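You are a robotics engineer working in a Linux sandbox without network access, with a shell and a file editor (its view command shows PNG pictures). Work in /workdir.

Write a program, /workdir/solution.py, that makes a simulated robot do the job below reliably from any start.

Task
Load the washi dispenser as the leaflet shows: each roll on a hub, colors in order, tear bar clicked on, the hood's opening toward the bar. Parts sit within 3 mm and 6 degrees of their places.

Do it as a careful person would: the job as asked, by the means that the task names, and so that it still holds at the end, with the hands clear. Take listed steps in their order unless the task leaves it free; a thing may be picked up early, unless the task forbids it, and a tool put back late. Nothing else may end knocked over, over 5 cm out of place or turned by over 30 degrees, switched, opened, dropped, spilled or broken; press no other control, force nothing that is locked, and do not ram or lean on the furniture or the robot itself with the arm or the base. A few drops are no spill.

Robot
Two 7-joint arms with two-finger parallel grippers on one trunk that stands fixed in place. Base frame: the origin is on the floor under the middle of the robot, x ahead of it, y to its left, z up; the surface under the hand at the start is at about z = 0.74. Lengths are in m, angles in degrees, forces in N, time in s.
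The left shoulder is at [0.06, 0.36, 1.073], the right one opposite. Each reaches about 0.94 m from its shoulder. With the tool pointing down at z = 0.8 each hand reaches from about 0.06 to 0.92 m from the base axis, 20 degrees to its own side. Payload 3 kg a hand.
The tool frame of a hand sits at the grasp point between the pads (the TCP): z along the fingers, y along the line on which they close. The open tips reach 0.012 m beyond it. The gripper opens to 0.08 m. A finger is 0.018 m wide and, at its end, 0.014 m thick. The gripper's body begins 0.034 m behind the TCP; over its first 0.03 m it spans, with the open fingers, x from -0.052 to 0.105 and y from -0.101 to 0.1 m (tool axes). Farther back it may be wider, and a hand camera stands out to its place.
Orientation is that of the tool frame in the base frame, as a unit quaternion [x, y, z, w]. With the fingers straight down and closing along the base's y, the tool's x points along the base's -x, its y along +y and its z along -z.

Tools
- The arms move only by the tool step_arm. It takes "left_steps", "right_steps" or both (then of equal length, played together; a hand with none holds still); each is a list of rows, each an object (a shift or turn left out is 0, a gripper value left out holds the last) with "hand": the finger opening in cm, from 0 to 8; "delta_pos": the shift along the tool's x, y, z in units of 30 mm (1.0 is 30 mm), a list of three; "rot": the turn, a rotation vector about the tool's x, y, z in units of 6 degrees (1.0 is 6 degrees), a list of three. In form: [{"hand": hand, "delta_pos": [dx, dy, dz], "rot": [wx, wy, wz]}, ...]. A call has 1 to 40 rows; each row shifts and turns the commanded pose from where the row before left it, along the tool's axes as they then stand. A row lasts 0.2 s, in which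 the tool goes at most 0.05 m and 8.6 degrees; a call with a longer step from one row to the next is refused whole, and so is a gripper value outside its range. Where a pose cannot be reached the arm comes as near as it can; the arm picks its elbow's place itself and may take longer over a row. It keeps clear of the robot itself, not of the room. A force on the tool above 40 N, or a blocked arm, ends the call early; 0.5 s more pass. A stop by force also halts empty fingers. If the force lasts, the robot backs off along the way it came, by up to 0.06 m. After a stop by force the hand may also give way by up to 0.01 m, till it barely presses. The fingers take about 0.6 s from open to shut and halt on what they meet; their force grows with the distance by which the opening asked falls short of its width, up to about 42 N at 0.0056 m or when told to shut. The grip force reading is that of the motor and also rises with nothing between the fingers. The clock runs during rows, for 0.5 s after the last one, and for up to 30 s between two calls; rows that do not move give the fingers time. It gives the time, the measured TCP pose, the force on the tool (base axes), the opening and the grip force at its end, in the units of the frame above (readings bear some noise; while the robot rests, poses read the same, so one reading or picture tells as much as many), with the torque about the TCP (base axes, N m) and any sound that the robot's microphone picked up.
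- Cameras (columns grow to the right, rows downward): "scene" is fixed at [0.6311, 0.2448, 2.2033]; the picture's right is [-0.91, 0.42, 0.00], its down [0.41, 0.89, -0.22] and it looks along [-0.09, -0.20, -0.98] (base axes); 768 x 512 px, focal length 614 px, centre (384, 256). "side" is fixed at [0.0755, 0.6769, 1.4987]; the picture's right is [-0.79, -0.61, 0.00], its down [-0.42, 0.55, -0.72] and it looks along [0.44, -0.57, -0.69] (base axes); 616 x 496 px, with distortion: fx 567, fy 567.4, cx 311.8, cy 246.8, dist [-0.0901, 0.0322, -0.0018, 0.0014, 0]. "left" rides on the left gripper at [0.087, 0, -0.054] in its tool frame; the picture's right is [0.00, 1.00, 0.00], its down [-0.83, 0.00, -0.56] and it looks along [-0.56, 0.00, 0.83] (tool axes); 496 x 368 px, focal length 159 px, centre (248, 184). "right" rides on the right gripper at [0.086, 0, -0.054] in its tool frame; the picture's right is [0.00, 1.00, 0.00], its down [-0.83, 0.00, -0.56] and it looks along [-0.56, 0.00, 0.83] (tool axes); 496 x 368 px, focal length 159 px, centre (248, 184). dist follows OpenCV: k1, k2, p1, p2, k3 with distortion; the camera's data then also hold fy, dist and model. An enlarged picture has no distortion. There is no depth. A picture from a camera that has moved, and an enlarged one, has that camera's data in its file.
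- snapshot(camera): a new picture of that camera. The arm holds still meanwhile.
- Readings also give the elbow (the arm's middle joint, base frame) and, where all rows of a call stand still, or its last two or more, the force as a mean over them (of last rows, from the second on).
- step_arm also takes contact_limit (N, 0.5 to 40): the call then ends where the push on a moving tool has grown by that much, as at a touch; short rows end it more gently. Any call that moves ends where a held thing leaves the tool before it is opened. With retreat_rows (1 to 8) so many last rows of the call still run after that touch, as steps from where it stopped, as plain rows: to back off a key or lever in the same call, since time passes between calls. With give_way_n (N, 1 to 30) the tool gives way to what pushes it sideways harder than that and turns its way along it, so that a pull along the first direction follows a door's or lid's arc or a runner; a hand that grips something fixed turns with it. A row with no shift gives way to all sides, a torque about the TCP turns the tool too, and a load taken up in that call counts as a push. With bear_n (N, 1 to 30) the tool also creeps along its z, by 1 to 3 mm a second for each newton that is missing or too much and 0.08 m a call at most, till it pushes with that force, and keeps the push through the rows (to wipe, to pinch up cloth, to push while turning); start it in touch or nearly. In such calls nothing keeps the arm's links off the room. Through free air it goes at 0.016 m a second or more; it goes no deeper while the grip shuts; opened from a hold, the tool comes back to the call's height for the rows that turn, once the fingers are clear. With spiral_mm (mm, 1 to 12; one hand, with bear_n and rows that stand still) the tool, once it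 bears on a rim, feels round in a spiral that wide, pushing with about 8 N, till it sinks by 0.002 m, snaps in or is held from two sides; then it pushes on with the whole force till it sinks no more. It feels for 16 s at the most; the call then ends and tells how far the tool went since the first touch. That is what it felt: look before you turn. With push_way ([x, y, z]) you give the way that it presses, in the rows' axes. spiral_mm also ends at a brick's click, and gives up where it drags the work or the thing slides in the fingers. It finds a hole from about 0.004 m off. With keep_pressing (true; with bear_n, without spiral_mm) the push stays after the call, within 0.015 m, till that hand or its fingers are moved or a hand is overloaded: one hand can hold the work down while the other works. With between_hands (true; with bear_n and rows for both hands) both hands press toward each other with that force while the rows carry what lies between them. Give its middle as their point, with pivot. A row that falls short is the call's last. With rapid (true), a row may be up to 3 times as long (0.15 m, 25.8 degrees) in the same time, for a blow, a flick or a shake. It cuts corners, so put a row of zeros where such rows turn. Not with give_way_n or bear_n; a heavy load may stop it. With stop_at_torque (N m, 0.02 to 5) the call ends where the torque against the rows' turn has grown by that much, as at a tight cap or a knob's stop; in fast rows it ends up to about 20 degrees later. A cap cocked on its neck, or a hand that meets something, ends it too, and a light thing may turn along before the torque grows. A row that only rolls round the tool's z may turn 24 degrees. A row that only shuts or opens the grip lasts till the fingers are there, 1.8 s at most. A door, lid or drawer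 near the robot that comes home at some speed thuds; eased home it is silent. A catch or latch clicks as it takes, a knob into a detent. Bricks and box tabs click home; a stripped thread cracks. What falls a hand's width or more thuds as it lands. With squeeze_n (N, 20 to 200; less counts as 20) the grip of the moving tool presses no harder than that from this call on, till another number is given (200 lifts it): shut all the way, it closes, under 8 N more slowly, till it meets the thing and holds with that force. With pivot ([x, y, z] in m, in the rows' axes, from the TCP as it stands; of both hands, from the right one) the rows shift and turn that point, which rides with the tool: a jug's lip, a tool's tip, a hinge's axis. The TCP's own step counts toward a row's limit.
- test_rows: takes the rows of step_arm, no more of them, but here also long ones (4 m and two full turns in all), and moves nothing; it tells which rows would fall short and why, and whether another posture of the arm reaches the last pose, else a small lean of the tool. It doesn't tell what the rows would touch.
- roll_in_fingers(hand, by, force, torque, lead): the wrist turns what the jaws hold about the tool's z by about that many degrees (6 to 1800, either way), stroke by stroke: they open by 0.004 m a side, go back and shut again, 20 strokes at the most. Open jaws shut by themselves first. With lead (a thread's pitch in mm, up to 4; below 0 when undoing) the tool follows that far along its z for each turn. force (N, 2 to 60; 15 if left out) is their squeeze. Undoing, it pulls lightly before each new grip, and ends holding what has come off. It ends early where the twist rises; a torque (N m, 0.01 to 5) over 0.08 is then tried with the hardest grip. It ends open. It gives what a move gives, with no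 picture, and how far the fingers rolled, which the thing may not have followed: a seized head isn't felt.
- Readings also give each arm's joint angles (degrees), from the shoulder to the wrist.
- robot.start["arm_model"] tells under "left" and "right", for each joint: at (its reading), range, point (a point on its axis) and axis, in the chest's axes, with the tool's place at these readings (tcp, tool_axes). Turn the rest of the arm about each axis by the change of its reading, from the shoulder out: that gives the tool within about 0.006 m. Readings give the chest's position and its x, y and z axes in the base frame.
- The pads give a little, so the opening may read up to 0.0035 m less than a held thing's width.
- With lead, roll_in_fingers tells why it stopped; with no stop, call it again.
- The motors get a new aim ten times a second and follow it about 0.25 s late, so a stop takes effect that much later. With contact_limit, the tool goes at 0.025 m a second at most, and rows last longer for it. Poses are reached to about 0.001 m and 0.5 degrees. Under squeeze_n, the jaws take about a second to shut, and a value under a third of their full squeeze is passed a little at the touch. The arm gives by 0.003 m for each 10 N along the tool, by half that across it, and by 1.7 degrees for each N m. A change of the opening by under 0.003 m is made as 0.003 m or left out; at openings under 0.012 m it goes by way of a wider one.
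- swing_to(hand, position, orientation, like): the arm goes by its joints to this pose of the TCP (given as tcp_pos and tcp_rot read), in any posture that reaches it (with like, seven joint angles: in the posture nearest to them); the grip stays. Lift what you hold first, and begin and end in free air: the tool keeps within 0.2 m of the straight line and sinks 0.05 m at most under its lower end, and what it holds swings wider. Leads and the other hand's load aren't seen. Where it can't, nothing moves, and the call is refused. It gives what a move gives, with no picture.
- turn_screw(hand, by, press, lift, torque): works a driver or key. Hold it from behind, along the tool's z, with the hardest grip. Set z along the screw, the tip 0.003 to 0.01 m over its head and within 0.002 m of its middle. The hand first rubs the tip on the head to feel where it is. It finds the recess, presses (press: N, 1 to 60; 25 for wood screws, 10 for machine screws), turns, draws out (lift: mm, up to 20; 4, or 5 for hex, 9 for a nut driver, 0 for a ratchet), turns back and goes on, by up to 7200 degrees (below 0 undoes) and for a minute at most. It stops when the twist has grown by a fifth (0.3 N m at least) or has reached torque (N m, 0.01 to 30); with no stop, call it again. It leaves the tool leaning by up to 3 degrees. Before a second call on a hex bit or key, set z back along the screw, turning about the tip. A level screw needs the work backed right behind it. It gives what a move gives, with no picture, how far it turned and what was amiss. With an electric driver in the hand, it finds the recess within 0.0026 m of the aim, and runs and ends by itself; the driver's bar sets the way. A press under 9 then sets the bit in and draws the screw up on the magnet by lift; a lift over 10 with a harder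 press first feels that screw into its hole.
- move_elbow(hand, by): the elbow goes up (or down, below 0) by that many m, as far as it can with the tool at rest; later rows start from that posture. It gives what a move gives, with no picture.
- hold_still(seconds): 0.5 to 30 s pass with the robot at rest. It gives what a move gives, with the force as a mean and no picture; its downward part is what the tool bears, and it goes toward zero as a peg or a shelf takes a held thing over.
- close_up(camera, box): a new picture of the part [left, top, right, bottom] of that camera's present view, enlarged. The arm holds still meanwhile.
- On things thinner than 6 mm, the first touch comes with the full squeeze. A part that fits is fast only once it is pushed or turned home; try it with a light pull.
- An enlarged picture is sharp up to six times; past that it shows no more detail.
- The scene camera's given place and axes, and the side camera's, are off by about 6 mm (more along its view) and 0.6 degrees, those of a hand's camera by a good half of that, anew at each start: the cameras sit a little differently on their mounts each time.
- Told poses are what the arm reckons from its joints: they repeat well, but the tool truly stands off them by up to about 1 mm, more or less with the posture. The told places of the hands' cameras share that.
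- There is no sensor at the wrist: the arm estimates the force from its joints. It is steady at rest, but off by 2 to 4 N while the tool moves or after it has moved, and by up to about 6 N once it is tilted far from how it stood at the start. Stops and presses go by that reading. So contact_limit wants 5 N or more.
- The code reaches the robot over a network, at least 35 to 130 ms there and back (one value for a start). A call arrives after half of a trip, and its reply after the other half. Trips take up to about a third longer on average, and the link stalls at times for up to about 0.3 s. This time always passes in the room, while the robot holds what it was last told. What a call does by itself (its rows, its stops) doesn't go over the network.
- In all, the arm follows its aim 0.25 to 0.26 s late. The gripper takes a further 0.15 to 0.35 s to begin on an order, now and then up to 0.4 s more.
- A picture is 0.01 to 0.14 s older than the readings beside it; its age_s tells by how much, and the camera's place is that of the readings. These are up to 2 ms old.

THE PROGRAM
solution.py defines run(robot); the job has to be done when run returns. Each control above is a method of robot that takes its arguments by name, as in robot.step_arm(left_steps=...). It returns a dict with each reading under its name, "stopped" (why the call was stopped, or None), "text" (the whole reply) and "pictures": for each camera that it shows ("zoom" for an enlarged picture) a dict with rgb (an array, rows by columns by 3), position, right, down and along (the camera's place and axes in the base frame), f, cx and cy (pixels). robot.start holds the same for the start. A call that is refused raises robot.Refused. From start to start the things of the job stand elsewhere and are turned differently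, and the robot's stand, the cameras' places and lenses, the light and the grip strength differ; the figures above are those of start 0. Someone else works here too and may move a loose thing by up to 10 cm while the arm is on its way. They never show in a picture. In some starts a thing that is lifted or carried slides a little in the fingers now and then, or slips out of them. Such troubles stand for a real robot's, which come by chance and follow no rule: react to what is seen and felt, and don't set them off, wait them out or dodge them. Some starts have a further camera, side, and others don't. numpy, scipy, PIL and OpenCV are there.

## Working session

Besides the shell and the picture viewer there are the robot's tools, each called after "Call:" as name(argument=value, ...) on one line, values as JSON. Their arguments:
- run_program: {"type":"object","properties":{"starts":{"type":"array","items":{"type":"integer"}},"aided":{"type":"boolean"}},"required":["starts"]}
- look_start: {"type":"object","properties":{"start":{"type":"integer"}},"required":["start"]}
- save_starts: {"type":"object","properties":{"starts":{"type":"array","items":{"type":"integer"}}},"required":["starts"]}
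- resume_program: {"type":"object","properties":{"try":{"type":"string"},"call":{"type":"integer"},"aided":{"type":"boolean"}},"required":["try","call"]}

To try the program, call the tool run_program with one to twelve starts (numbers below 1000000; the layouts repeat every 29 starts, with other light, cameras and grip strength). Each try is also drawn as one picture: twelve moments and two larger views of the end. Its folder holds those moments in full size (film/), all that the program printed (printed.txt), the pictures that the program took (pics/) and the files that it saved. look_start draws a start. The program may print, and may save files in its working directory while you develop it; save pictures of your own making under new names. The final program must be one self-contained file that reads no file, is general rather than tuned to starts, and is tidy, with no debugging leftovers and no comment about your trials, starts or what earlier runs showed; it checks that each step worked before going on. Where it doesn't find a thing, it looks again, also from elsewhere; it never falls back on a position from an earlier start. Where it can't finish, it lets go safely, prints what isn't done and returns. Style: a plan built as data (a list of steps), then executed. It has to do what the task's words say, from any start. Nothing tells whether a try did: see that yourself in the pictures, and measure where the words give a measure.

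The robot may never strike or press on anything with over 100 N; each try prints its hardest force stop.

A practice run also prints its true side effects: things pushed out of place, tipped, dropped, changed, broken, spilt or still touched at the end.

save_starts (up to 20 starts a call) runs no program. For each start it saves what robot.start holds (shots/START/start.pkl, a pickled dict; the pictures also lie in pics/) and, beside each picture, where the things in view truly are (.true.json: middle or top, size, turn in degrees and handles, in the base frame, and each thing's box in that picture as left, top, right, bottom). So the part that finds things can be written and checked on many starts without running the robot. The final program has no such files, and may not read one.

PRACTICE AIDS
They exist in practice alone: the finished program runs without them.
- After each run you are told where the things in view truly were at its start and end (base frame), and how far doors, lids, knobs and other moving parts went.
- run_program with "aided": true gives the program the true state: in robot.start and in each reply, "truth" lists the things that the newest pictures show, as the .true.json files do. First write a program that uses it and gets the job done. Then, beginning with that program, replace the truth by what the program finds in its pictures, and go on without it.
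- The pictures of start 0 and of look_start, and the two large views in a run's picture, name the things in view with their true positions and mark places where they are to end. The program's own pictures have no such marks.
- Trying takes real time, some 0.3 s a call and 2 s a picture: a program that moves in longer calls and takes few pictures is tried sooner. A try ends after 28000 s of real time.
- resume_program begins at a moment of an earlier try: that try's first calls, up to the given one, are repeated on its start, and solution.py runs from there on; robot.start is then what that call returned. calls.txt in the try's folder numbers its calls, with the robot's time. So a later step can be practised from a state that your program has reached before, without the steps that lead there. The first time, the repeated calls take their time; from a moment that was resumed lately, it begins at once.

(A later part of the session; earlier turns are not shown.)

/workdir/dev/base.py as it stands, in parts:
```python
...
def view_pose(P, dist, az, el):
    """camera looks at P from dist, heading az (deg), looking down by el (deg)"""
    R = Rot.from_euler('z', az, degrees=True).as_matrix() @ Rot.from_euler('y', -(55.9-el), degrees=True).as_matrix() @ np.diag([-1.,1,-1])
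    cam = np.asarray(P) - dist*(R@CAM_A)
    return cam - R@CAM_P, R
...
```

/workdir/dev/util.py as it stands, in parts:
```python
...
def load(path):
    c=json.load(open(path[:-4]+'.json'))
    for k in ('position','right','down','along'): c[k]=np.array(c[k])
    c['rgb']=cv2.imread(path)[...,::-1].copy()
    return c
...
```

View /tmp/m2.png

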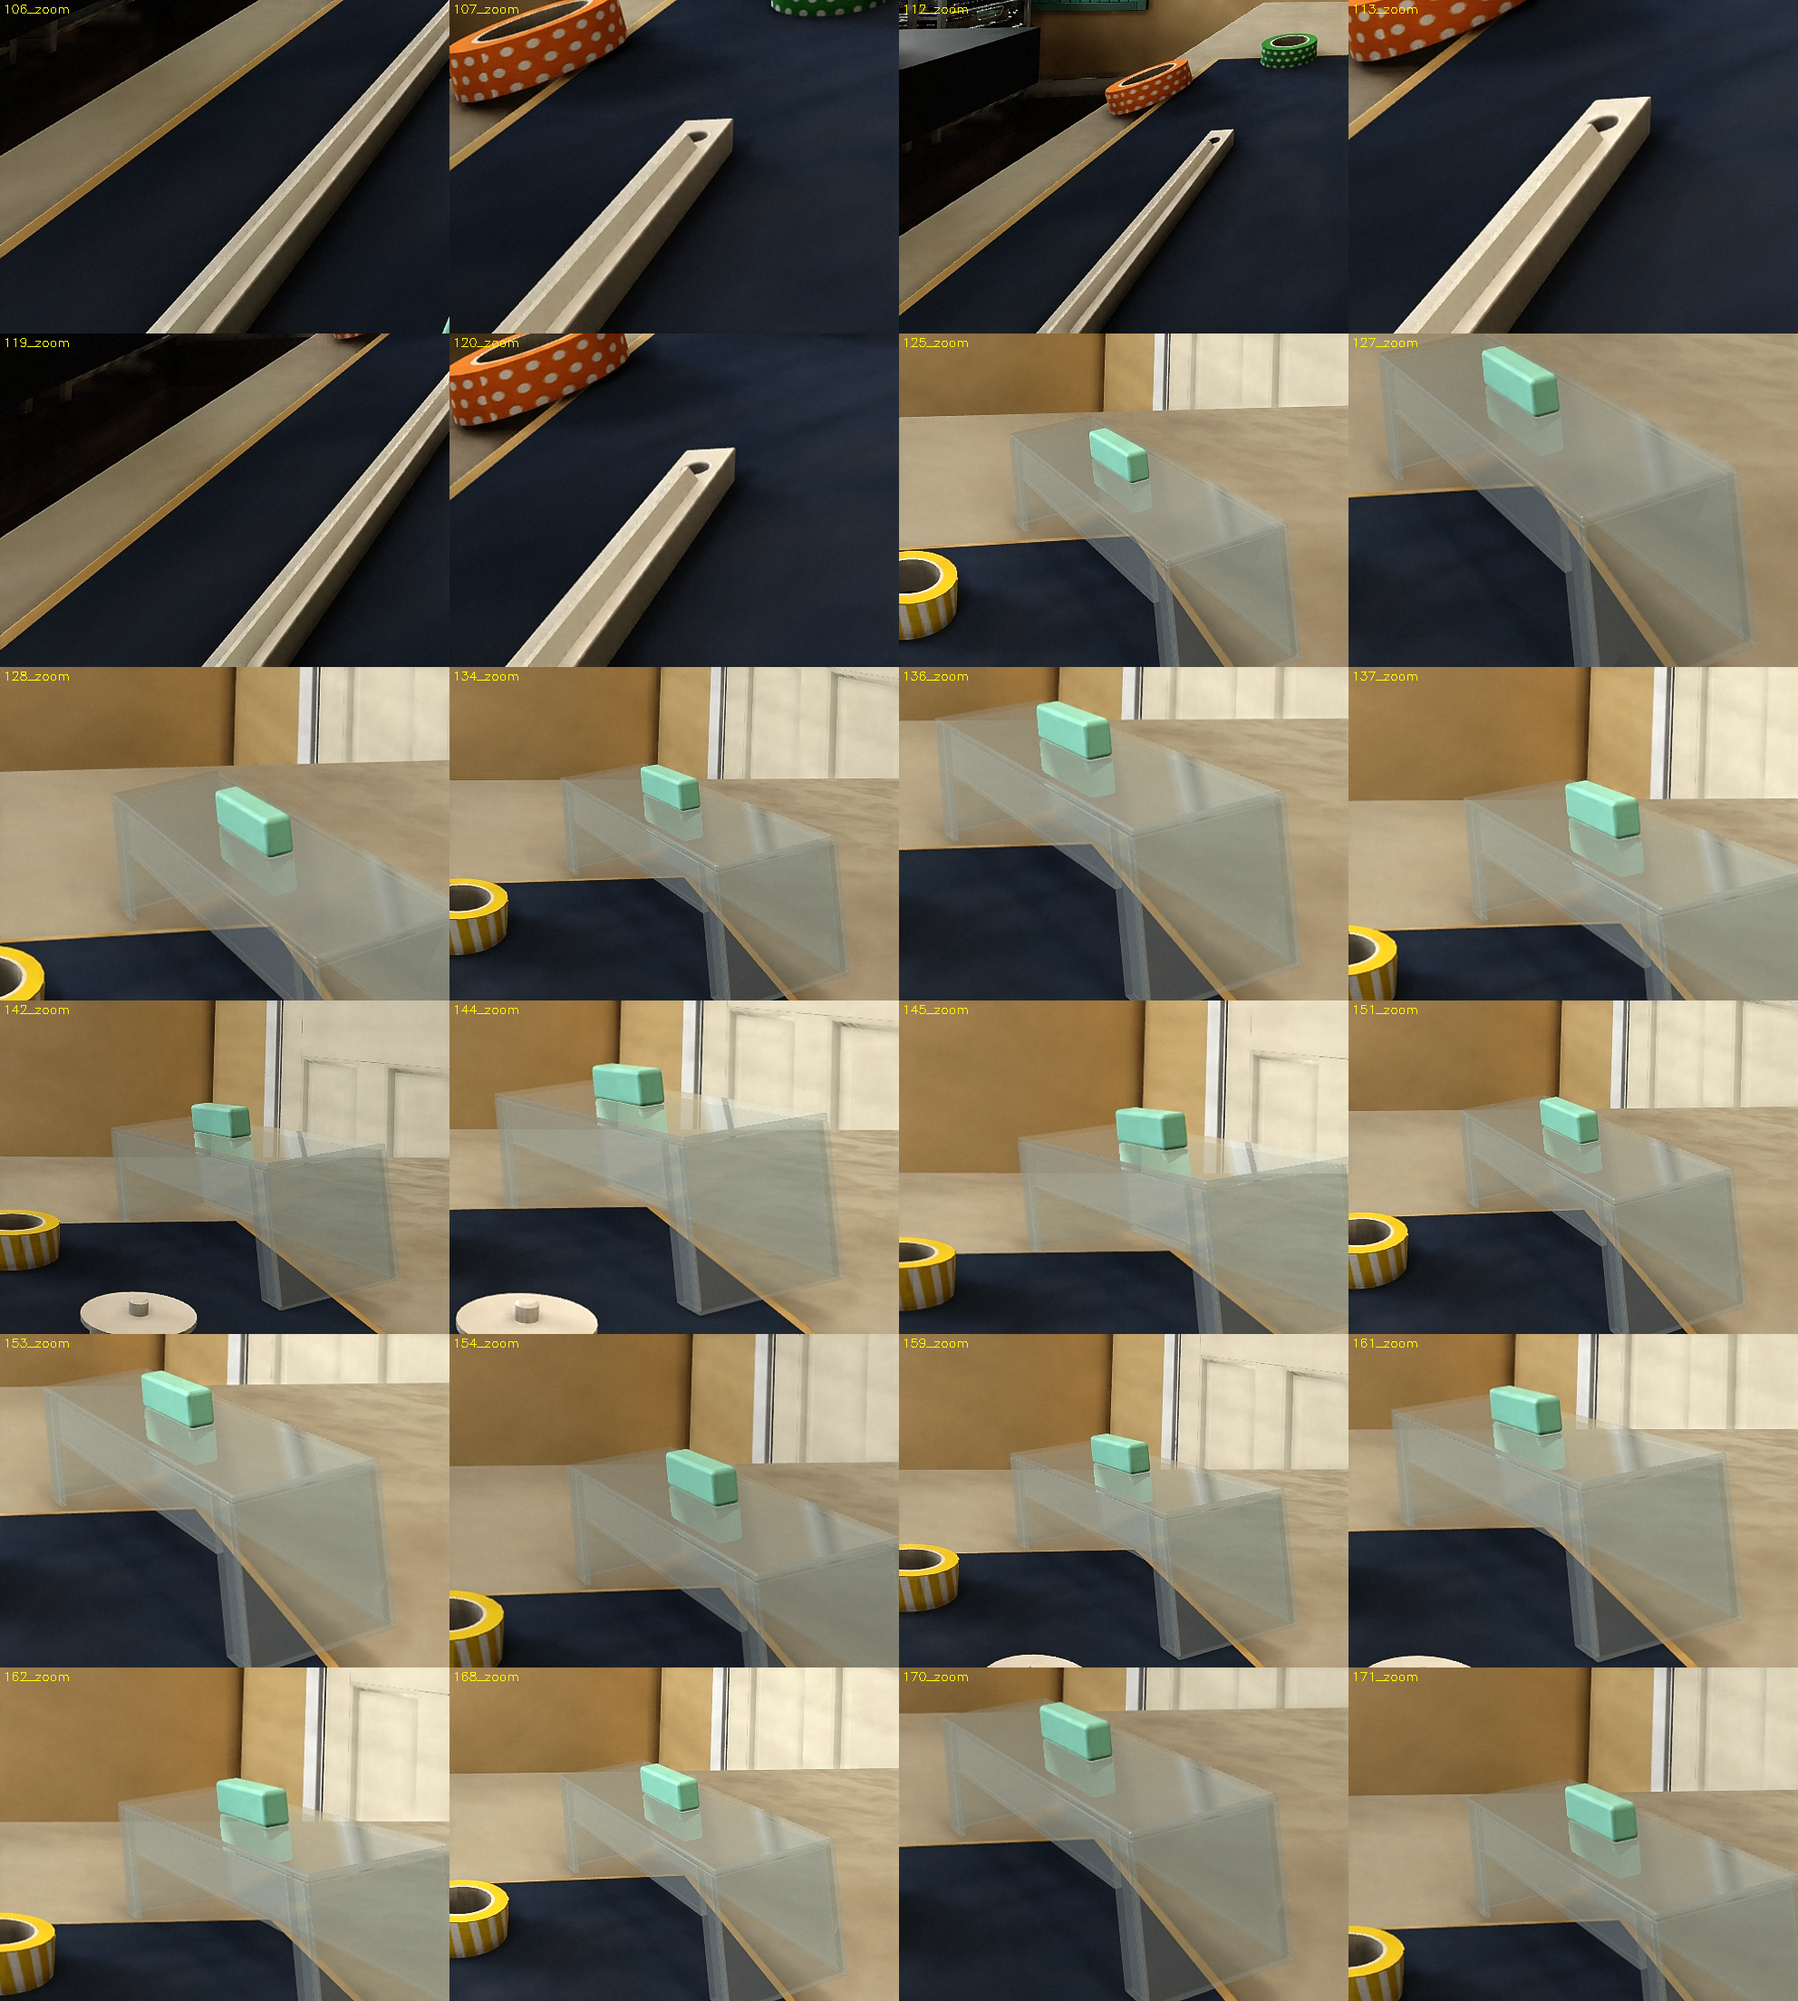

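```bash
cd /workdir; python3 - <<'E'
import pickle,numpy as np
exec(open('dev/base.py').read())
np.set_printoptions(precision=3,suppress=True)
log=pickle.load(open('runs/012_start4/log.pkl','rb'))
H={'hub':([0.6,0.16,0.763],{}),'bar':([0.47,0.14,0.755],{}),'hood':([0.678,0.312,0.784],{})}
seen=set()
for tag,p,R,w,z in log:
    if tag in seen or tag[0]=='hoodp': continue
    seen.add(tag)
    _,Rw=view_pose(np.zeros(3),0.2,tag[1],tag[2])
    print(tag,p,np.degrees(Rot.from_matrix(Rw.T@R).as_rotvec()))
E
sed -n 60,110p runs/012_start4/calls.txt | tr '\n' ';'
```

```text
('hub', 0, 89) [0.641 0.159 0.822] [0.22  0.255 0.065]
('hub', 0, 56) [0.602 0.159 0.834] [ 0.229 -0.1    0.   ]
('hub', 0, 25) [0.548 0.159 0.834] [ 0.11  -0.062 -0.031]
('hub', -60, 56) [0.601 0.157 0.835] [-0.042  0.056 -0.155]
('hub', -60, 22) [0.557 0.231 0.842] [ 0.087 -0.133 -0.031]
('hub', -130, 56) [0.598 0.156 0.835] [0.007 0.156 0.098]
('hub', 60, 56) [0.598 0.157 0.843] [  0.165   0.117 -26.028]
('hub', 45, 20) [0.581 0.085 0.845] [-14.355  16.976 -31.367]
('bar', 0, 89) [0.586 0.129 0.943] [ 12.2   -42.805 -80.567]
('bar', 0, 56) [0.579 0.093 0.917] [-33.72  -43.076 -74.382]
('bar', 0, 25) [0.571 0.043 0.878] [-54.429 -22.307 -58.66 ]
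('bar', -60, 56) [0.577 0.085 0.919] [ -66.592  -26.482 -126.02 ]
('bar', -90, 40) [0.572 0.056 0.908] [-100.301   -7.296 -137.649]
('bar', -130, 56) [0.576 0.085 0.919] [ 72.322 -17.256 134.381]
('bar', 80, 45) [0.571 0.059 0.916] [  1.562 -45.406  -0.204]
('hood', 0, 89) [0.57  0.059 0.982] [-16.374 -74.31  -85.37 ]
('hood', 0, 56) [0.569 0.05  0.946] [-38.026 -48.366 -73.631]
('hood', 0, 25) [0.567 0.034 0.898] [-55.137 -22.986 -58.689]
('hood', -60, 56) [0.566 0.036 0.953] [ -67.76   -26.709 -126.211]
('hood', -90, 35) [0.566 0.035 0.923] [-107.474   -7.073 -132.556]
('hood', -130, 60) [0.566 0.037 0.958] [ 68.104 -18.823 136.431]
('hood', 70, 45) [0.565 0.035 0.943] [ -4.317 -45.902  -9.114]
('roll', 0, 89) [0.584 0.15  0.981] [-16.807 -74.146 -86.058]
('roll', 0, 56) [0.579 0.121 0.905] [-40.133 -50.515 -73.037]
('roll', 0, 25) [0.57  0.064 0.855] [-56.416 -24.741 -57.923]
('roll', -60, 56) [0.576 0.113 0.909] [ -71.394  -27.82  -124.708]
('roll', 70, 45) [0.598 0.125 0.929] [  42.629  -36.756 -134.978]
60 87.0 s close_up;61 88.4 s step_arm;62 89.1 s step_arm;63 89.9 s step_arm;64 90.0 s snapshot;65 90.0 s close_up;66 90.1 s close_up;67 91.6 s step_arm;68 93.4 s step_arm;69 94.5 s step_arm;70 94.6 s snapshot;71 94.7 s close_up;72 94.7 s close_up;73 95.9 s step_arm;74 96.7 s step_arm;75 97.9 s step_arm;76 97.9 s snapshot;77 98.0 s close_up;78 98.1 s close_up;79 99.3 s step_arm;80 100.0 s step_arm;81 101.2 s step_arm;82 101.3 s snapshot;83 101.3 s close_up;84 101.4 s close_up;85 102.7 s step_arm;86 103.5 s step_arm;87 105.4 s step_arm;88 105.5 s snapshot;89 105.6 s close_up;90 105.7 s close_up;91 106.8 s step_arm;92 108.3 s step_arm;93 109.5 s step_arm;94 109.6 s snapshot;95 109.7 s close_up;96 109.7 s close_up;97 110.9 s step_arm;98 111.7 s step_arm;99 112.8 s step_arm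;100 112.9 s snapshot;101 113.0 s close_up;102 113.1 s close_up;103 114.4 s step_arm;104 115.2 s step_arm;105 117.0 s step_arm;106 117.0 s snapshot;107 117.1 s close_up;108 117.1 s snapshot;109 117.2 s close_up;110 117.3 s close_up;
```

```bash
mkdir -p /workdir/src; cd /workdir; cat > src/a_geometry.py <<'E'
"""Loads the washi dispenser as its leaflet shows.

Every part is found by fitting the edges of its known shape to the pictures of the two hand
cameras. Each roll gets its hub while it lies flat, is passed to the other hand to stand it
on edge, and is lowered into its bay; the tear bar and the hood follow.
Poses are 4 x 4 matrices in the robot's base frame, in metres; shapes are given in millimetres.
"""
import itertools

import cv2
import numpy as np
from scipy.spatial import ConvexHull
from scipy.spatial.transform import Rotation

MM = 0.001
TABLE_Z = 0.74
BOARD_Z = TABLE_Z + 9 * MM


class Trouble(Exception):
    """An action did not work out; the step is tried again after a new look."""


# ---------------------------------------------------------------- poses

def shift(x=0.0, y=0.0, z=0.0):
    pose = np.eye(4)
    pose[:3, 3] = x, y, z
    return pose


def spin(vector):
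    """The turn by a rotation vector in radians."""
    pose = np.eye(4)
    pose[:3, :3] = Rotation.from_rotvec(vector).as_matrix()
    return pose


def turn(axis, degrees):
    return spin(np.radians(degrees) * np.eye(3)['xyz'.index(axis)])


def inverse(pose):
    return np.linalg.inv(pose)


def apply(pose, points):
    """Points carried by one pose, or by each pose of a stack."""
    points = np.asarray(points, float)
    origin = pose[..., :3, 3] if points.ndim == 1 else pose[..., None, :3, 3]
    return points @ np.swapaxes(pose[..., :3, :3], -1, -2) + origin


def unit(vectors):
    return vectors / np.maximum(np.linalg.norm(vectors, axis=-1, keepdims=True), 1e-12)


def wrap(degrees):
    return (degrees + 180) % 360 - 180


def angle(a, b):
    return np.degrees(np.arccos(np.clip(np.sum(unit(a) * unit(b), axis=-1), -1, 1)))


def swing(a, b):
    """The shortest turn that takes direction a to direction b."""
    return spin(unit(np.cross(a, b)) * np.radians(angle(a, b)))


def apart(a, b):
    """Distance and angle between two poses."""
    turned = Rotation.from_matrix(a[:3, :3].T @ b[:3, :3]).magnitude()
    return np.linalg.norm(a[:3, 3] - b[:3, 3]), np.degrees(turned)


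def heading(pose):
    return np.degrees(np.arctan2(pose[1, 0], pose[0, 0]))


def raised(pose, height):
    return shift(z=height) @ pose


UP = np.array([0.0, 0.0, 1.0])
FINGERS_DOWN = turn('y', 180)


def tool_at(position, yaw=0.0, pitch=0.0):
    """Fingers down with the camera looking along yaw; a pitch above zero lifts the camera."""
    return shift(*position) @ turn('z', yaw) @ turn('y', pitch) @ FINGERS_DOWN

E
cat > src/d_arm.py <<'E'
# ---------------------------------------------------------------- arms

UPPER_ARM, FOREARM, FOREARM_BEND = 0.3266, 0.3928, np.radians(12.1)
WRIST_OFFSET, WRIST_TO_TCP = 0.088, 0.2104
TWIST_RANGE = (-209, 119)
TRAVEL_Z = TABLE_Z + 0.16
ROW_SHIFT, ROW_TURN, MAX_ROWS = 0.03, 6.0, 40


class Arm:
    """One arm with its gripper and camera. Moves start from the measured pose."""

    def __init__(self, robot, side):
        self.robot, self.side = robot, side
        self.sign = 1 if side == 'left' else -1
        self.shoulder = np.array(robot.start['arm_model'][side]['joints'][1]['point'])
        self.shoulder = self.shoulder + robot.start['chest position']
        self.shoulder[1] = self.sign * 0.36
        self.read(robot.start)
        picture = robot.start['pictures'][side]
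        self.lens = View(picture, np.eye(4))
        self.mount = inverse(self.pose) @ self.lens.pose
        self.correction = np.eye(4)

    def read(self, reply):
        self.pose = shift(*reply[self.side + '_tcp_pos'])
        self.pose[:3, :3] = Rotation.from_quat(reply[self.side + '_tcp_rot']).as_matrix()
        self.width = reply[self.side + '_width']
        self.force = np.array(reply[self.side + '_ft_force'])
        self.twist = reply[self.side + '_joint angles'][6]
        self.stopped = reply.get('stopped')
        self.text = reply.get('text', '')

    def posture(self, poses):
        """With the elbow up: the reach to spare, the bend of the wrist and its last joint's angle."""
        x, y, z = (poses[..., :3, i] for i in range(3))
        knuckle = poses[..., :3, 3] - WRIST_TO_TCP * z
        forearm = knuckle - self.shoulder
        for _ in range(5):
            out = unit(forearm - np.sum(forearm * z, axis=-1, keepdims=True) * z)
            line = knuckle - WRIST_OFFSET * out - self.shoulder
            length = np.linalg.norm(line, axis=-1)
            cosine = (FOREARM ** 2 + length ** 2 - UPPER_ARM ** 2) / (2 * FOREARM * length)
            slope = np.arcsin(line[..., 2] / length) - np.arccos(np.clip(cosine, -1, 1)) - FOREARM_BEND
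            forearm = unit(line * [1, 1, 0]) * np.cos(slope)[..., None] + UP * np.sin(slope)[..., None]
        twist = self.sign * np.degrees(np.arctan2(-np.sum(out * y, axis=-1), -np.sum(out * x, axis=-1)))
        middle = np.mean(TWIST_RANGE)
        return UPPER_ARM + FOREARM - length, angle(forearm, z), middle + wrap(twist - middle)

    def strain(self, poses):
        """The cost of holding the tool at these poses; infinite where they are out of reach."""
        spare, bend, twist = self.posture(poses)
        slack = np.minimum(twist - TWIST_RANGE[0], TWIST_RANGE[1] - twist)
        cost = (np.clip(1 - spare / 0.05, 0, None) ** 2 * 4 + np.clip(1 - slack / 40, 0, None) ** 2 * 3
                + np.clip(1 - bend / 30, 0, None) ** 2 * 6)
        return np.where((spare > 0.003) & (slack > 6) & (bend > 8), cost, np.inf)

    def _angles(self, pose, twist=None):
        """A pose's lean, and its yaw wound the way that keeps the last joint within its range."""
        lean = swing(-UP, pose[:3, 2])
        yaw = heading(inverse(lean) @ pose @ FINGERS_DOWN)
        twist = self.posture(pose)[2] if twist is None else twist
        line = pose[:3, 3] - self.shoulder
        expected = self.sign * twist + np.degrees(np.arctan2(line[1], line[0]))
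        return Rotation.from_matrix(lean[:3, :3]).as_rotvec(), expected + wrap(yaw - expected)

    def rows(self, path, step, swivel):
        rows, here = [], self.pose
        lean, yaw = self._angles(here, self.twist)
        for goal in path:
            start = here
            goal_lean, goal_yaw = self._angles(goal)
            distance, turned = apart(start, goal)
            if distance < 0.1 and turned < 20:
                goal_yaw = yaw + wrap(goal_yaw - yaw)
            turned = np.hypot(goal_yaw - yaw, np.degrees(np.linalg.norm(goal_lean - lean))) * 1.1
            count = int(np.ceil(max(distance / step, turned / swivel, 1)))
            for t in np.arange(1, count + 1) / count:
                there = (shift(*(start[:3, 3] + t * (goal[:3, 3] - start[:3, 3])))
                         @ spin(lean + t * (goal_lean - lean))
                         @ turn('z', yaw + t * (goal_yaw - yaw)) @ FINGERS_DOWN)
                change = inverse(here) @ there
                rotation = Rotation.from_matrix(change[:3, :3]).as_rotvec(degrees=True)
                rows.append({'delta_pos': (change[:3, 3] / ROW_SHIFT).tolist(),
                             'rot': (rotation / ROW_TURN).tolist()})
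                here = there
            lean, yaw = goal_lean, goal_yaw
        return rows

    def can_follow(self, path):
        rows = self.rows(path, 0.25, 40)
        try:
            reply = self.robot.test_rows(**{self.side + '_steps': rows[:MAX_ROWS]})
        except self.robot.Refused:
            return False
        return 'every row is in reach' in reply['text']

    def send(self, rows, **options):
        for first in range(0, len(rows), MAX_ROWS):
            self.read(self.robot.step_arm(**{self.side + '_steps': rows[first:first + MAX_ROWS]}, **options))
            if self.stopped:
                break

    def move(self, *path, step=0.04, swivel=8.0, opening=None):
        """Goes along the path through free air."""
        rows = self.rows(path, step, swivel)
        if opening is not None:
            rows[0]['hand'] = 100 * opening
        self.send(rows)
        distance, turned = apart(self.pose, path[-1])
        if self.stopped or distance > 0.02 or turned > 5:
            raise Trouble(f'the {self.side} arm did not get where it was sent: {self.stopped}')

    def feel(self, goal, force=7.0, step=0.005):
        """Goes slowly toward the goal until it touches something; tells how far short it ended."""
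        self.send(self.rows([goal], step, 3.0), contact_limit=force)
        return apart(self.pose, goal)[0]

    def grip(self, opening, force=200):
        self.send([{'hand': 100 * opening}], squeeze_n=force)
        return self.width

    def route(self, goal, height=TRAVEL_Z):
        """The path to a goal by way of a height that clears everything on the table."""
        if apart(self.pose, goal)[0] < 0.02 and apart(self.pose, goal)[1] < 10:
            return [goal]
        return [raised(pose, max(height - pose[2, 3], 0)) for pose in (self.pose, goal)] + [goal]

    def look(self, points=None):
        """A picture from the hand camera, enlarged to show the given points."""
        if points is None:
            picture = self.robot.snapshot(camera=self.side)['pictures'][self.side]
        else:
            camera = self.pose @ self.mount @ self.correction
            seen = self.lens.project(apply(self.lens.pose @ inverse(camera), points))
            size = self.lens.size
            seen = np.clip(seen, 0, size)
            half = size / 2 * np.clip(np.max(np.ptp(seen, axis=0) / size), 1 / 6, 1)
            middle = np.clip((seen.min(axis=0) + seen.max(axis=0)) / 2, half, size - half)
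            box = np.concatenate([middle - half, middle + half]).tolist()
            picture = self.robot.close_up(camera=self.side, box=box)['pictures']['zoom']
        return View(picture, self.correction, self.pose, self.width)

E
python3 - <<'E'
import pickle
st=pickle.load(open('/workdir/shots/4/start.pkl','rb'))
print(st.keys()); print(st['arm_model'])
E
```

```text
dict_keys(['stopped', 'text', 'time_s', 'left_tcp_pos', 'left_tcp_rot', 'left_ft_force', 'left_torque', 'left_width', 'left_grasp_force', 'left_joint angles', 'left_elbow', 'right_tcp_pos', 'right_tcp_rot', 'right_ft_force', 'right_torque', 'right_width', 'right_grasp_force', 'right_joint angles', 'right_elbow', 'chest position', 'chest axes', 'pictures', 'arm_model'])
{'left': {'at': [17.71, 9.94, 4.55, 112.88, -0.9, 57.24, 22.71], 'range': [[-164.0, 164.0], [-99.0, 99.0], [-164.0, 164.0], [6.0, 174.0], [-164.0, 164.0], [-33.0, 179.0], [-209.0, 119.0]], 'point': [[0.06, 0.36, 0.0], [0.06, 0.36, 0.0], [0.112, 0.3434, 0.3113], [0.1871, 0.3125, 0.2971], [0.5267, 0.172, 0.1584], [0.5267, 0.172, 0.1584], [0.6078, 0.1381, 0.0514]], 'axis': [[0.0, 0.0, -1.0], [0.3042, 0.9526, 0.0], [-0.1644, 0.0525, -0.985], [0.3776, 0.9259, -0.0137], [-0.7756, 0.3243, 0.5416], [0.3855, 0.9227, -0.0005], [0.0007, 0.0003, 1.0]], 'slides': [False, False, False, False, False, False, False], 'tcp': [0.6078, 0.138, -0.0486], 'tool_axes': [[-1.0, -0.0007, 0.0007], [-0.0007, 1.0, -0.0003], [-0.0007, -0.0003, -1.0]]}, 'right': {'at': [-4.44, -7.86, 0.73, 131.76, 0.13, 56.07, -3.85], 'range': [[-164.0, 164.0], [-99.0, 99.0], [-164.0, 164.0], [6.0, 174.0], [-164.0, 164.0], [-33.0, 179.0], [-209.0, 119.0]], 'point': [[0.06, -0.36, 0.0], [0.06, -0.36, 0.0], [0.0169, -0.3567, 0.313], [0.0984, -0.3619, 0.3243], [0.4624, -0.3858, 0.1786],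 [0.4624, -0.3858, 0.1786], [0.5503, -0.3916, 0.0717]], 'axis': [[0.0, 0.0, 1.0], [0.0774, 0.997, 0.0], [-0.1364, 0.0106, 0.9906], [0.0648, 0.9979, -0.0017], [0.8282, -0.0547, -0.5577], [0.066, 0.9978, 0.0001], [0.0006, 0.0001, -1.0]], 'slides': [False, False, False, False, False, False, False], 'tcp': [0.5503, -0.3916, -0.0283], 'tool_axes': [[-1.0, -0.0012, -0.0006], [-0.0012, 1.0, 0.0001], [0.0006, 0.0001, -1.0]]}}
```

```bash
cd /workdir; python3 - <<'E'
s=open('src/d_arm.py').read()
s=s.replace("""        self.shoulder = np.array(robot.start['arm_model'][side]['joints'][1]['point'])
        self.shoulder = self.shoulder + robot.start['chest position']
        self.shoulder[1] = self.sign * 0.36
""","""        self.shoulder = np.add(robot.start['arm_model'][side]['point'][1], robot.start['chest position'])
""")
open('src/d_arm.py','w').write(s)
E
cat > src/c_vision.py <<'E'
# ---------------------------------------------------------------- pictures

class View:
    """A picture with the pose of its camera and of the hand that carries the camera."""

    def __init__(self, picture, correction, tool=None, opening=None):
        self.rgb = np.ascontiguousarray(picture['rgb'][..., :3])
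        self.size = np.array(self.rgb.shape[1::-1], float)
        self.focal, self.centre = picture['f'], np.array([picture['cx'], picture['cy']])
        self.told = shift(*picture['position'])
        axes = np.transpose([picture['right'], picture['down'], picture['along']])
        self.told[:3, :3] = Rotation.from_matrix(axes).as_matrix()
        self.pose = self.told @ correction
        self.tool, self.opening = tool, opening

    def project(self, points):
        local = apply(inverse(self.pose), points)
        return self.centre + self.focal * local[..., :2] / np.maximum(local[..., 2:], 1e-3)
E
cat > /tmp/collect.py <<'E'
import pickle
def corners(c,hx,hy,z0,z1):
    return np.array([[c[0]+a*hx,c[1]+b*hy,z] for a in(-1,1) for b in (-1,1) for z in (z0,z1)])
def cube(c,r): return np.array(c)+r*np.array(list(itertools.product((-1,1),repeat=3)))
def run(robot):
    A={s:Arm(robot,s) for s in ('left','right')}
    log=[]; T={}
    def note(tr):
        for t in tr: T[(t['name'],tuple(np.round(t['centre'],2)))]=t
    note(robot.start['truth'])
    def shot(a,tag,P=None):
        v=a.look(P); ok,buf=cv2.imencode('.png',v.rgb)
        log.append(dict(tag=tag,side=a.side,png=buf,f=v.focal,c=v.centre,told=v.told,tool=v.tool,opening=v.opening,joints=a.twist,pred=a.posture(a.pose)))
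    g=lambda n:[t for t in T.values() if n in t['name']]
    b=np.array(g('board')[0]['centre'])
    park={s:tool_at([0.35,a.sign*0.56,1.05]) for s,a in A.items()}
    rng=np.random.default_rng(int(b[0]*1e4))
    for s,a in A.items():
        a.move(tool_at([b[0],b[1]+a.sign*0.2,1.03],0,8))
    for s,a in A.items():
        note(robot.snapshot(camera=s)['truth'])
        shot(a,('full',))
        y=b[1]+a.sign*0.21
        shot(a,('station',),corners([b[0],y],0.22,0.27,0.74,0.76))
        for i in (-1,1):
            for j in (-1,1): shot(a,('tile',i,j),corners([b[0]+i*0.1,y+j*0.125],0.125,0.15,0.74,0.76))
    U=[]
    for t in T.values():
        if not any(u['name']==t['name'] and np.linalg.norm(np.subtract(u['centre'],t['centre']))<0.02 for u in U): U.append(t)
    T={i:t for i,t in enumerate(U)}
    size={'roll':0.035,'hub':0.03,'bar':0.075,'hood':0.09,'base':0.09}
    things=[(k,t) for k in size for t in g(k)]
    for k,t in things:
        a=A['left' if t['centre'][1]>b[1] else 'right']
        shot(a,('zoom',k,t['centre']),cube(t['centre'],size[k]))
    A['right'].move(park['right'])
    a=A['left']; a.move(tool_at([b[0]-0.02,b[1]+0.03,1.0],0,-12))
    shot(a,('leaflet',),corners([b[0]+0.31,b[1]],0.1,0.27,0.74,0.95))
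    base=np.array(g('base')[0]['centre'])
    for s,a in A.items():
        az=np.degrees(np.arctan2(*(base-a.shoulder)[1::-1]))
        for yaw,pitch in ((0,-15),(-a.sign*75,10),(a.sign*75,10),(-a.sign*150,0)):
            P=tool_at(base+[0,0,0.02],az+yaw,pitch)@shift(0.015,0,-0.11)
            if np.isfinite(a.strain(P)) and a.can_follow(a.route(P)):
                a.move(*a.route(P)); shot(a,('cal',yaw,pitch),cube(base,0.07))
            else: print('skip',s,yaw,pitch,a.strain(P))
        for k,t in things:
            if k=='base' or (t['centre'][1]>b[1])!=(s=='left'): continue
            for _ in range(30):
                c=np.array(t['centre'])+[0,0,0.035 if k=='hood' else 0.01]
                yaw=rng.uniform(-180,180) if k in('roll','hub') else t['yaw']+rng.choice([0,180])
                P=tool_at(c,yaw,rng.uniform(-15,15))@shift(0,0,-0.085)
                pts=apply(P,[[x,y,-0.034] for x in (-0.05,0.105) for y in (-0.1,0.1)])
                if np.isfinite(a.strain(P)) and (pts[:,0]<b[0]+0.18+(pts[:,2]-0.74)*0.65).all() and a.can_follow(a.route(P,0.92)):
                    a.move(*a.route(P,0.92)); shot(a,('hover',k,t['centre']),cube(t['centre'],size[k]*0.9)); break
            else: print('no hover',k,t['centre'])
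        a.move(*a.route(park[s],0.95))
    end=robot.snapshot(camera='scene')['truth']
    for l in log:
        if abs(l['joints']-l['pred'][2])>15: print(l['tag'],l['joints'],l['pred'])
    pickle.dump((log,U,end),open('log.pkl','wb'))
E
cat src/a_geometry.py src/c_vision.py src/d_arm.py /tmp/collect.py > solution.py; cp /tmp/collect.py dev/
```

```text
(no output)
```

Call:
run_program(starts=[4,12], aided=true)

```text
start 4: the program ran to its end; ended at 112 s after 95 calls; force stops 0; side effects: none; picture: runs/013_start4/film.png
truly, at the start (base frame, m): dispenser base middle [0.568, -0.021, 0.773], turned -90.0 degrees; tape hub middle [0.654, -0.138, 0.763], turned 179.0 degrees; wide washi roll middle [0.471, -0.094, 0.757], turned -37.0 degrees; tape hub middle [0.515, -0.381, 0.763], turned 6.0 degrees; wide washi roll middle [0.393, 0.294, 0.754], turned 172.0 degrees; tape hub middle [0.455, -0.311, 0.763], turned -23.0 degrees; wide washi roll middle [0.566, 0.297, 0.757], turned -59.0 degrees; tape hub middle [0.555, -0.189, 0.763], turned 94.0 degrees; wide washi roll middle [0.472, 0.349, 0.757], turned 82.0 degrees; tape hub middle [0.581, -0.386, 0.763], turned 16.0 degrees; wide washi roll middle [0.666, 0.0, 0.757], turned -144.0 degrees; dispenser hood middle [0.678, 0.312, 0.784], turned -79.0 degrees; tear bar middle [0.579, -0.32, 0.762], turned -14.0 degrees; dispenser board middle [0.556, -0.021, 0.749], turned -90.0 degrees; dispenser leaflet middle [0.867, -0.073, 0.873], turned -83.0 degrees; burnisher middle [0.435, -0.69, 0.752], turned -86.0 degrees
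truly, at the end (base frame, m): dispenser base middle [0.568, -0.021, 0.773], turned -90.0 degrees; tape hub middle [0.654, -0.138, 0.763], turned 179.0 degrees; wide washi roll middle [0.471, -0.094, 0.757], turned -37.0 degrees; tape hub middle [0.515, -0.381, 0.763], turned 6.0 degrees; wide washi roll middle [0.393, 0.294, 0.754], turned 172.0 degrees; tape hub middle [0.455, -0.311, 0.763], turned -23.0 degrees; wide washi roll middle [0.566, 0.297, 0.757], turned -59.0 degrees; tape hub middle [0.555, -0.189, 0.763], turned 94.0 degrees; wide washi roll middle [0.472, 0.349, 0.757], turned 82.0 degrees; tape hub middle [0.581, -0.386, 0.763], turned 16.0 degrees; wide washi roll middle [0.666, 0.0, 0.757], turned -144.0 degrees; dispenser hood middle [0.678, 0.312, 0.784], turned -79.0 degrees; tear bar middle [0.579, -0.32, 0.762], turned -14.0 degrees; burnisher middle [0.435, -0.69, 0.752], turned -86.0 degrees; caddy middle [0.585, -0.73, 0.757], turned -90.0 degrees
('cal', -150, 0) -132.2 (np.float64(0.158063172004403), np.float64(47.328877046475135), np.float64(-150.12730402123583))
('hover', 'roll', [0.566, 0.297, 0.757]) -142.6 (np.float64(0.3072975812368968), np.float64(26.19301241280564), np.float64(-158.95067371525718))
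('cal', 150, 0) -136.3 (np.float64(0.1808299096892214), np.float64(45.434253813274196), np.float64(-151.51853800911252))

start 12: the program ran to its end; ended at 124 s after 95 calls; force stops 0; side effects: none; picture: runs/013_start12/film.png
truly, at the start (base frame, m): dispenser base middle [0.587, -0.053, 0.773], turned -175.0 degrees; tape hub middle [0.836, -0.142, 0.755], turned -94.0 degrees; wide washi roll middle [0.756, -0.07, 0.757], turned -159.0 degrees; tape hub middle [0.528, -0.389, 0.763], turned -137.0 degrees; wide washi roll middle [0.551, -0.144, 0.757], turned -88.0 degrees; tape hub middle [0.687, -0.337, 0.763], turned -32.0 degrees; wide washi roll middle [0.667, 0.209, 0.757], turned 123.0 degrees; tape hub middle [0.473, -0.238, 0.755], turned 48.0 degrees; wide washi roll middle [0.495, 0.221, 0.754], turned -52.0 degrees; tape hub middle [0.659, -0.403, 0.763], turned 17.0 degrees; wide washi roll middle [0.516, 0.125, 0.757], turned 122.0 degrees; dispenser hood middle [0.756, 0.086, 0.785], turned 79.0 degrees; tear bar middle [0.73, -0.355, 0.763], turned -90.0 degrees; dispenser board middle [0.652, -0.11, 0.749], turned -90.0 degrees
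truly, at the end (base frame, m): dispenser base middle [0.587, -0.053, 0.773], turned -175.0 degrees; tape hub middle [0.836, -0.142, 0.755], turned -94.0 degrees; wide washi roll middle [0.756, -0.07, 0.757], turned -159.0 degrees; tape hub middle [0.528, -0.389, 0.763], turned -137.0 degrees; wide washi roll middle [0.551, -0.144, 0.757], turned -88.0 degrees; tape hub middle [0.687, -0.337, 0.763], turned -32.0 degrees; wide washi roll middle [0.667, 0.209, 0.757], turned 123.0 degrees; tape hub middle [0.473, -0.238, 0.755], turned 48.0 degrees; wide washi roll middle [0.495, 0.221, 0.754], turned -52.0 degrees; tape hub middle [0.659, -0.403, 0.763], turned 17.0 degrees; wide washi roll middle [0.516, 0.125, 0.757], turned 122.0 degrees; dispenser hood middle [0.756, 0.086, 0.785], turned 79.0 degrees; tear bar middle [0.73, -0.355, 0.763], turned -90.0 degrees; burnisher middle [0.535, -0.79, 0.752], turned -86.0 degrees
('cal', -150, 0) -134.1 (np.float64(0.12435100019498968), np.float64(50.69763718095951), np.float64(-150.89093966604483))
('hover', 'roll', [0.667, 0.209, 0.757]) -159.4 (np.float64(0.15101411943945064), np.float64(49.43639262649284), np.float64(-175.14047142679192))
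```

```bash
cd /workdir; ls runs; cat runs/013*/printed.txt runs/014*/printed.txt
```

```text
003_start4
004_start4
005_start4
006_start4
007_start4
008_start4
009_start4
010_start4
011_start4
012_start4
013_start12
013_start4
('cal', -150, 0) -134.1 (np.float64(0.12435100019498968), np.float64(50.69763718095951), np.float64(-150.89093966604483))
('hover', 'roll', [0.667, 0.209, 0.757]) -159.4 (np.float64(0.15101411943945064), np.float64(49.43639262649284), np.float64(-175.14047142679192))
('cal', -150, 0) -132.2 (np.float64(0.158063172004403), np.float64(47.328877046475135), np.float64(-150.12730402123583))
('hover', 'roll', [0.566, 0.297, 0.757]) -142.6 (np.float64(0.3072975812368968), np.float64(26.19301241280564), np.float64(-158.95067371525718))
('cal', 150, 0) -136.3 (np.float64(0.1808299096892214), np.float64(45.434253813274196), np.float64(-151.51853800911252))cat: 'runs/014*/printed.txt': No such file or directory
```

```bash
cd /workdir; cat > dev/data.py <<'E'
import pickle,glob,cv2,numpy as np
def load(s,pat='01[3-6]'):
    f=sorted(glob.glob(f'/workdir/runs/{pat}_start{s}/log.pkl'))[-1]
    log,U,end=pickle.load(open(f,'rb'))
    for l in log: l['rgb']=cv2.imdecode(l['png'],1)
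    return log,U,end
def pic(l):
    return dict(rgb=l['rgb'],f=l['f'],cx=l['c'][0],cy=l['c'][1],position=l['told'][:3,3],right=l['told'][:3,0],down=l['told'][:3,1],along=l['told'][:3,2])
def sheet(ims,out,cols=4,w=496,labels=None,rot=True):
    o=[]
    for k,i in enumerate(ims):
        i=np.ascontiguousarray(i[...,::-1]); i=cv2.rotate(i,cv2.ROTATE_180) if rot else i
        h=int(w*ims[0].shape[0]/ims[0].shape[1])
        i=cv2.resize(i,(w,h),interpolation=cv2.INTER_AREA if w<i.shape[1] else cv2.INTER_CUBIC)
        if labels: cv2.putText(i,str(labels[k]),(3,14),0,0.45,(0,255,255),1)
        o.append(i)
    while len(o)%cols: o.append(np.zeros_like(o[0]))
    cv2.imwrite(out,np.vstack([np.hstack(o[i:i+cols]) for i in range(0,len(o),cols)]))
E
python3 - <<'E'
import sys; sys.path.insert(0,'dev')
from data import *
log,U,e=load(12)
L=[l for l in log if l['tag'][0] in('full','station','tile','leaflet')]
sheet([l['rgb'] for l in L],'/tmp/m2.png',4,420)
E
```

```text
(no output)
```

View /tmp/m2.png

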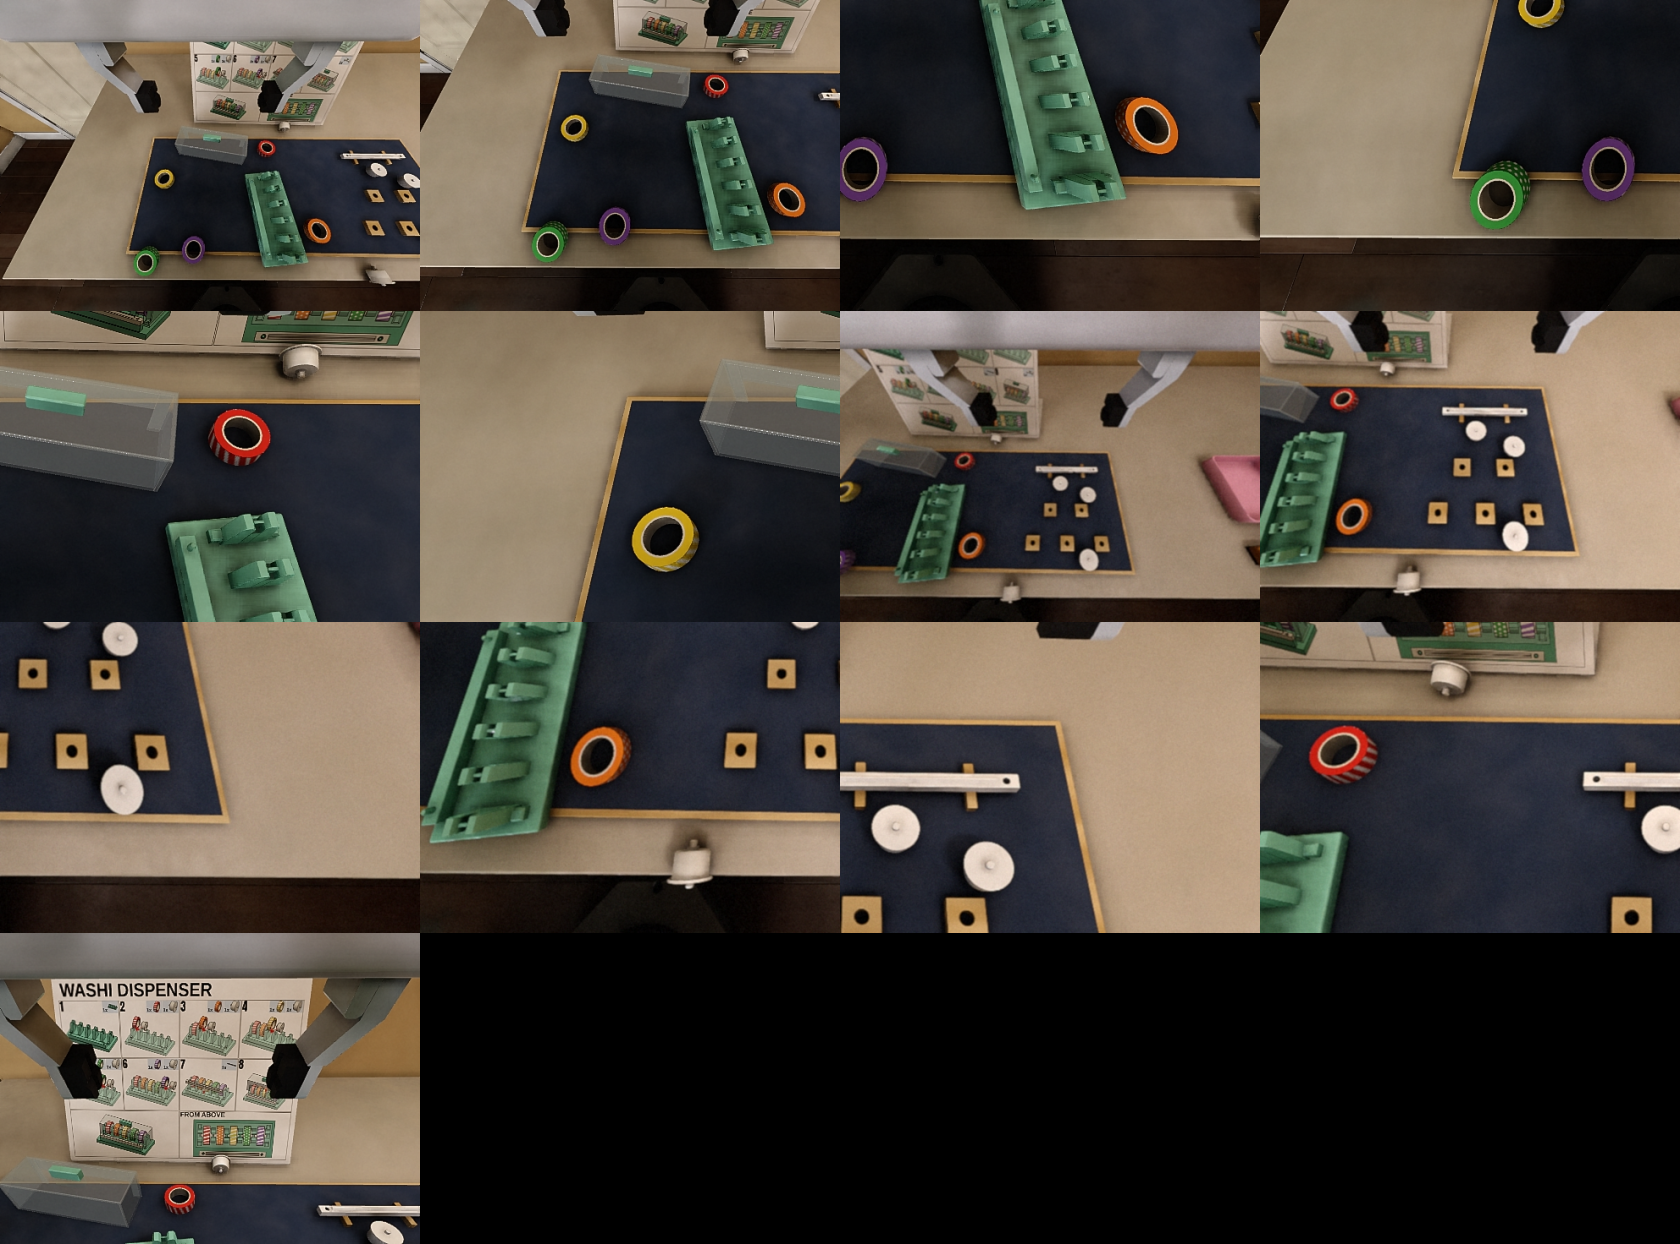

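```bash
cd /workdir; sed -i '/for l in log:$/,+1d' solution.py; tail -4 solution.py
```

```text
            else: print('no hover',k,t['centre'])
        a.move(*a.route(park[s],0.95))
    end=robot.snapshot(camera='scene')['truth']
    pickle.dump((log,U,end),open('log.pkl','wb'))
```

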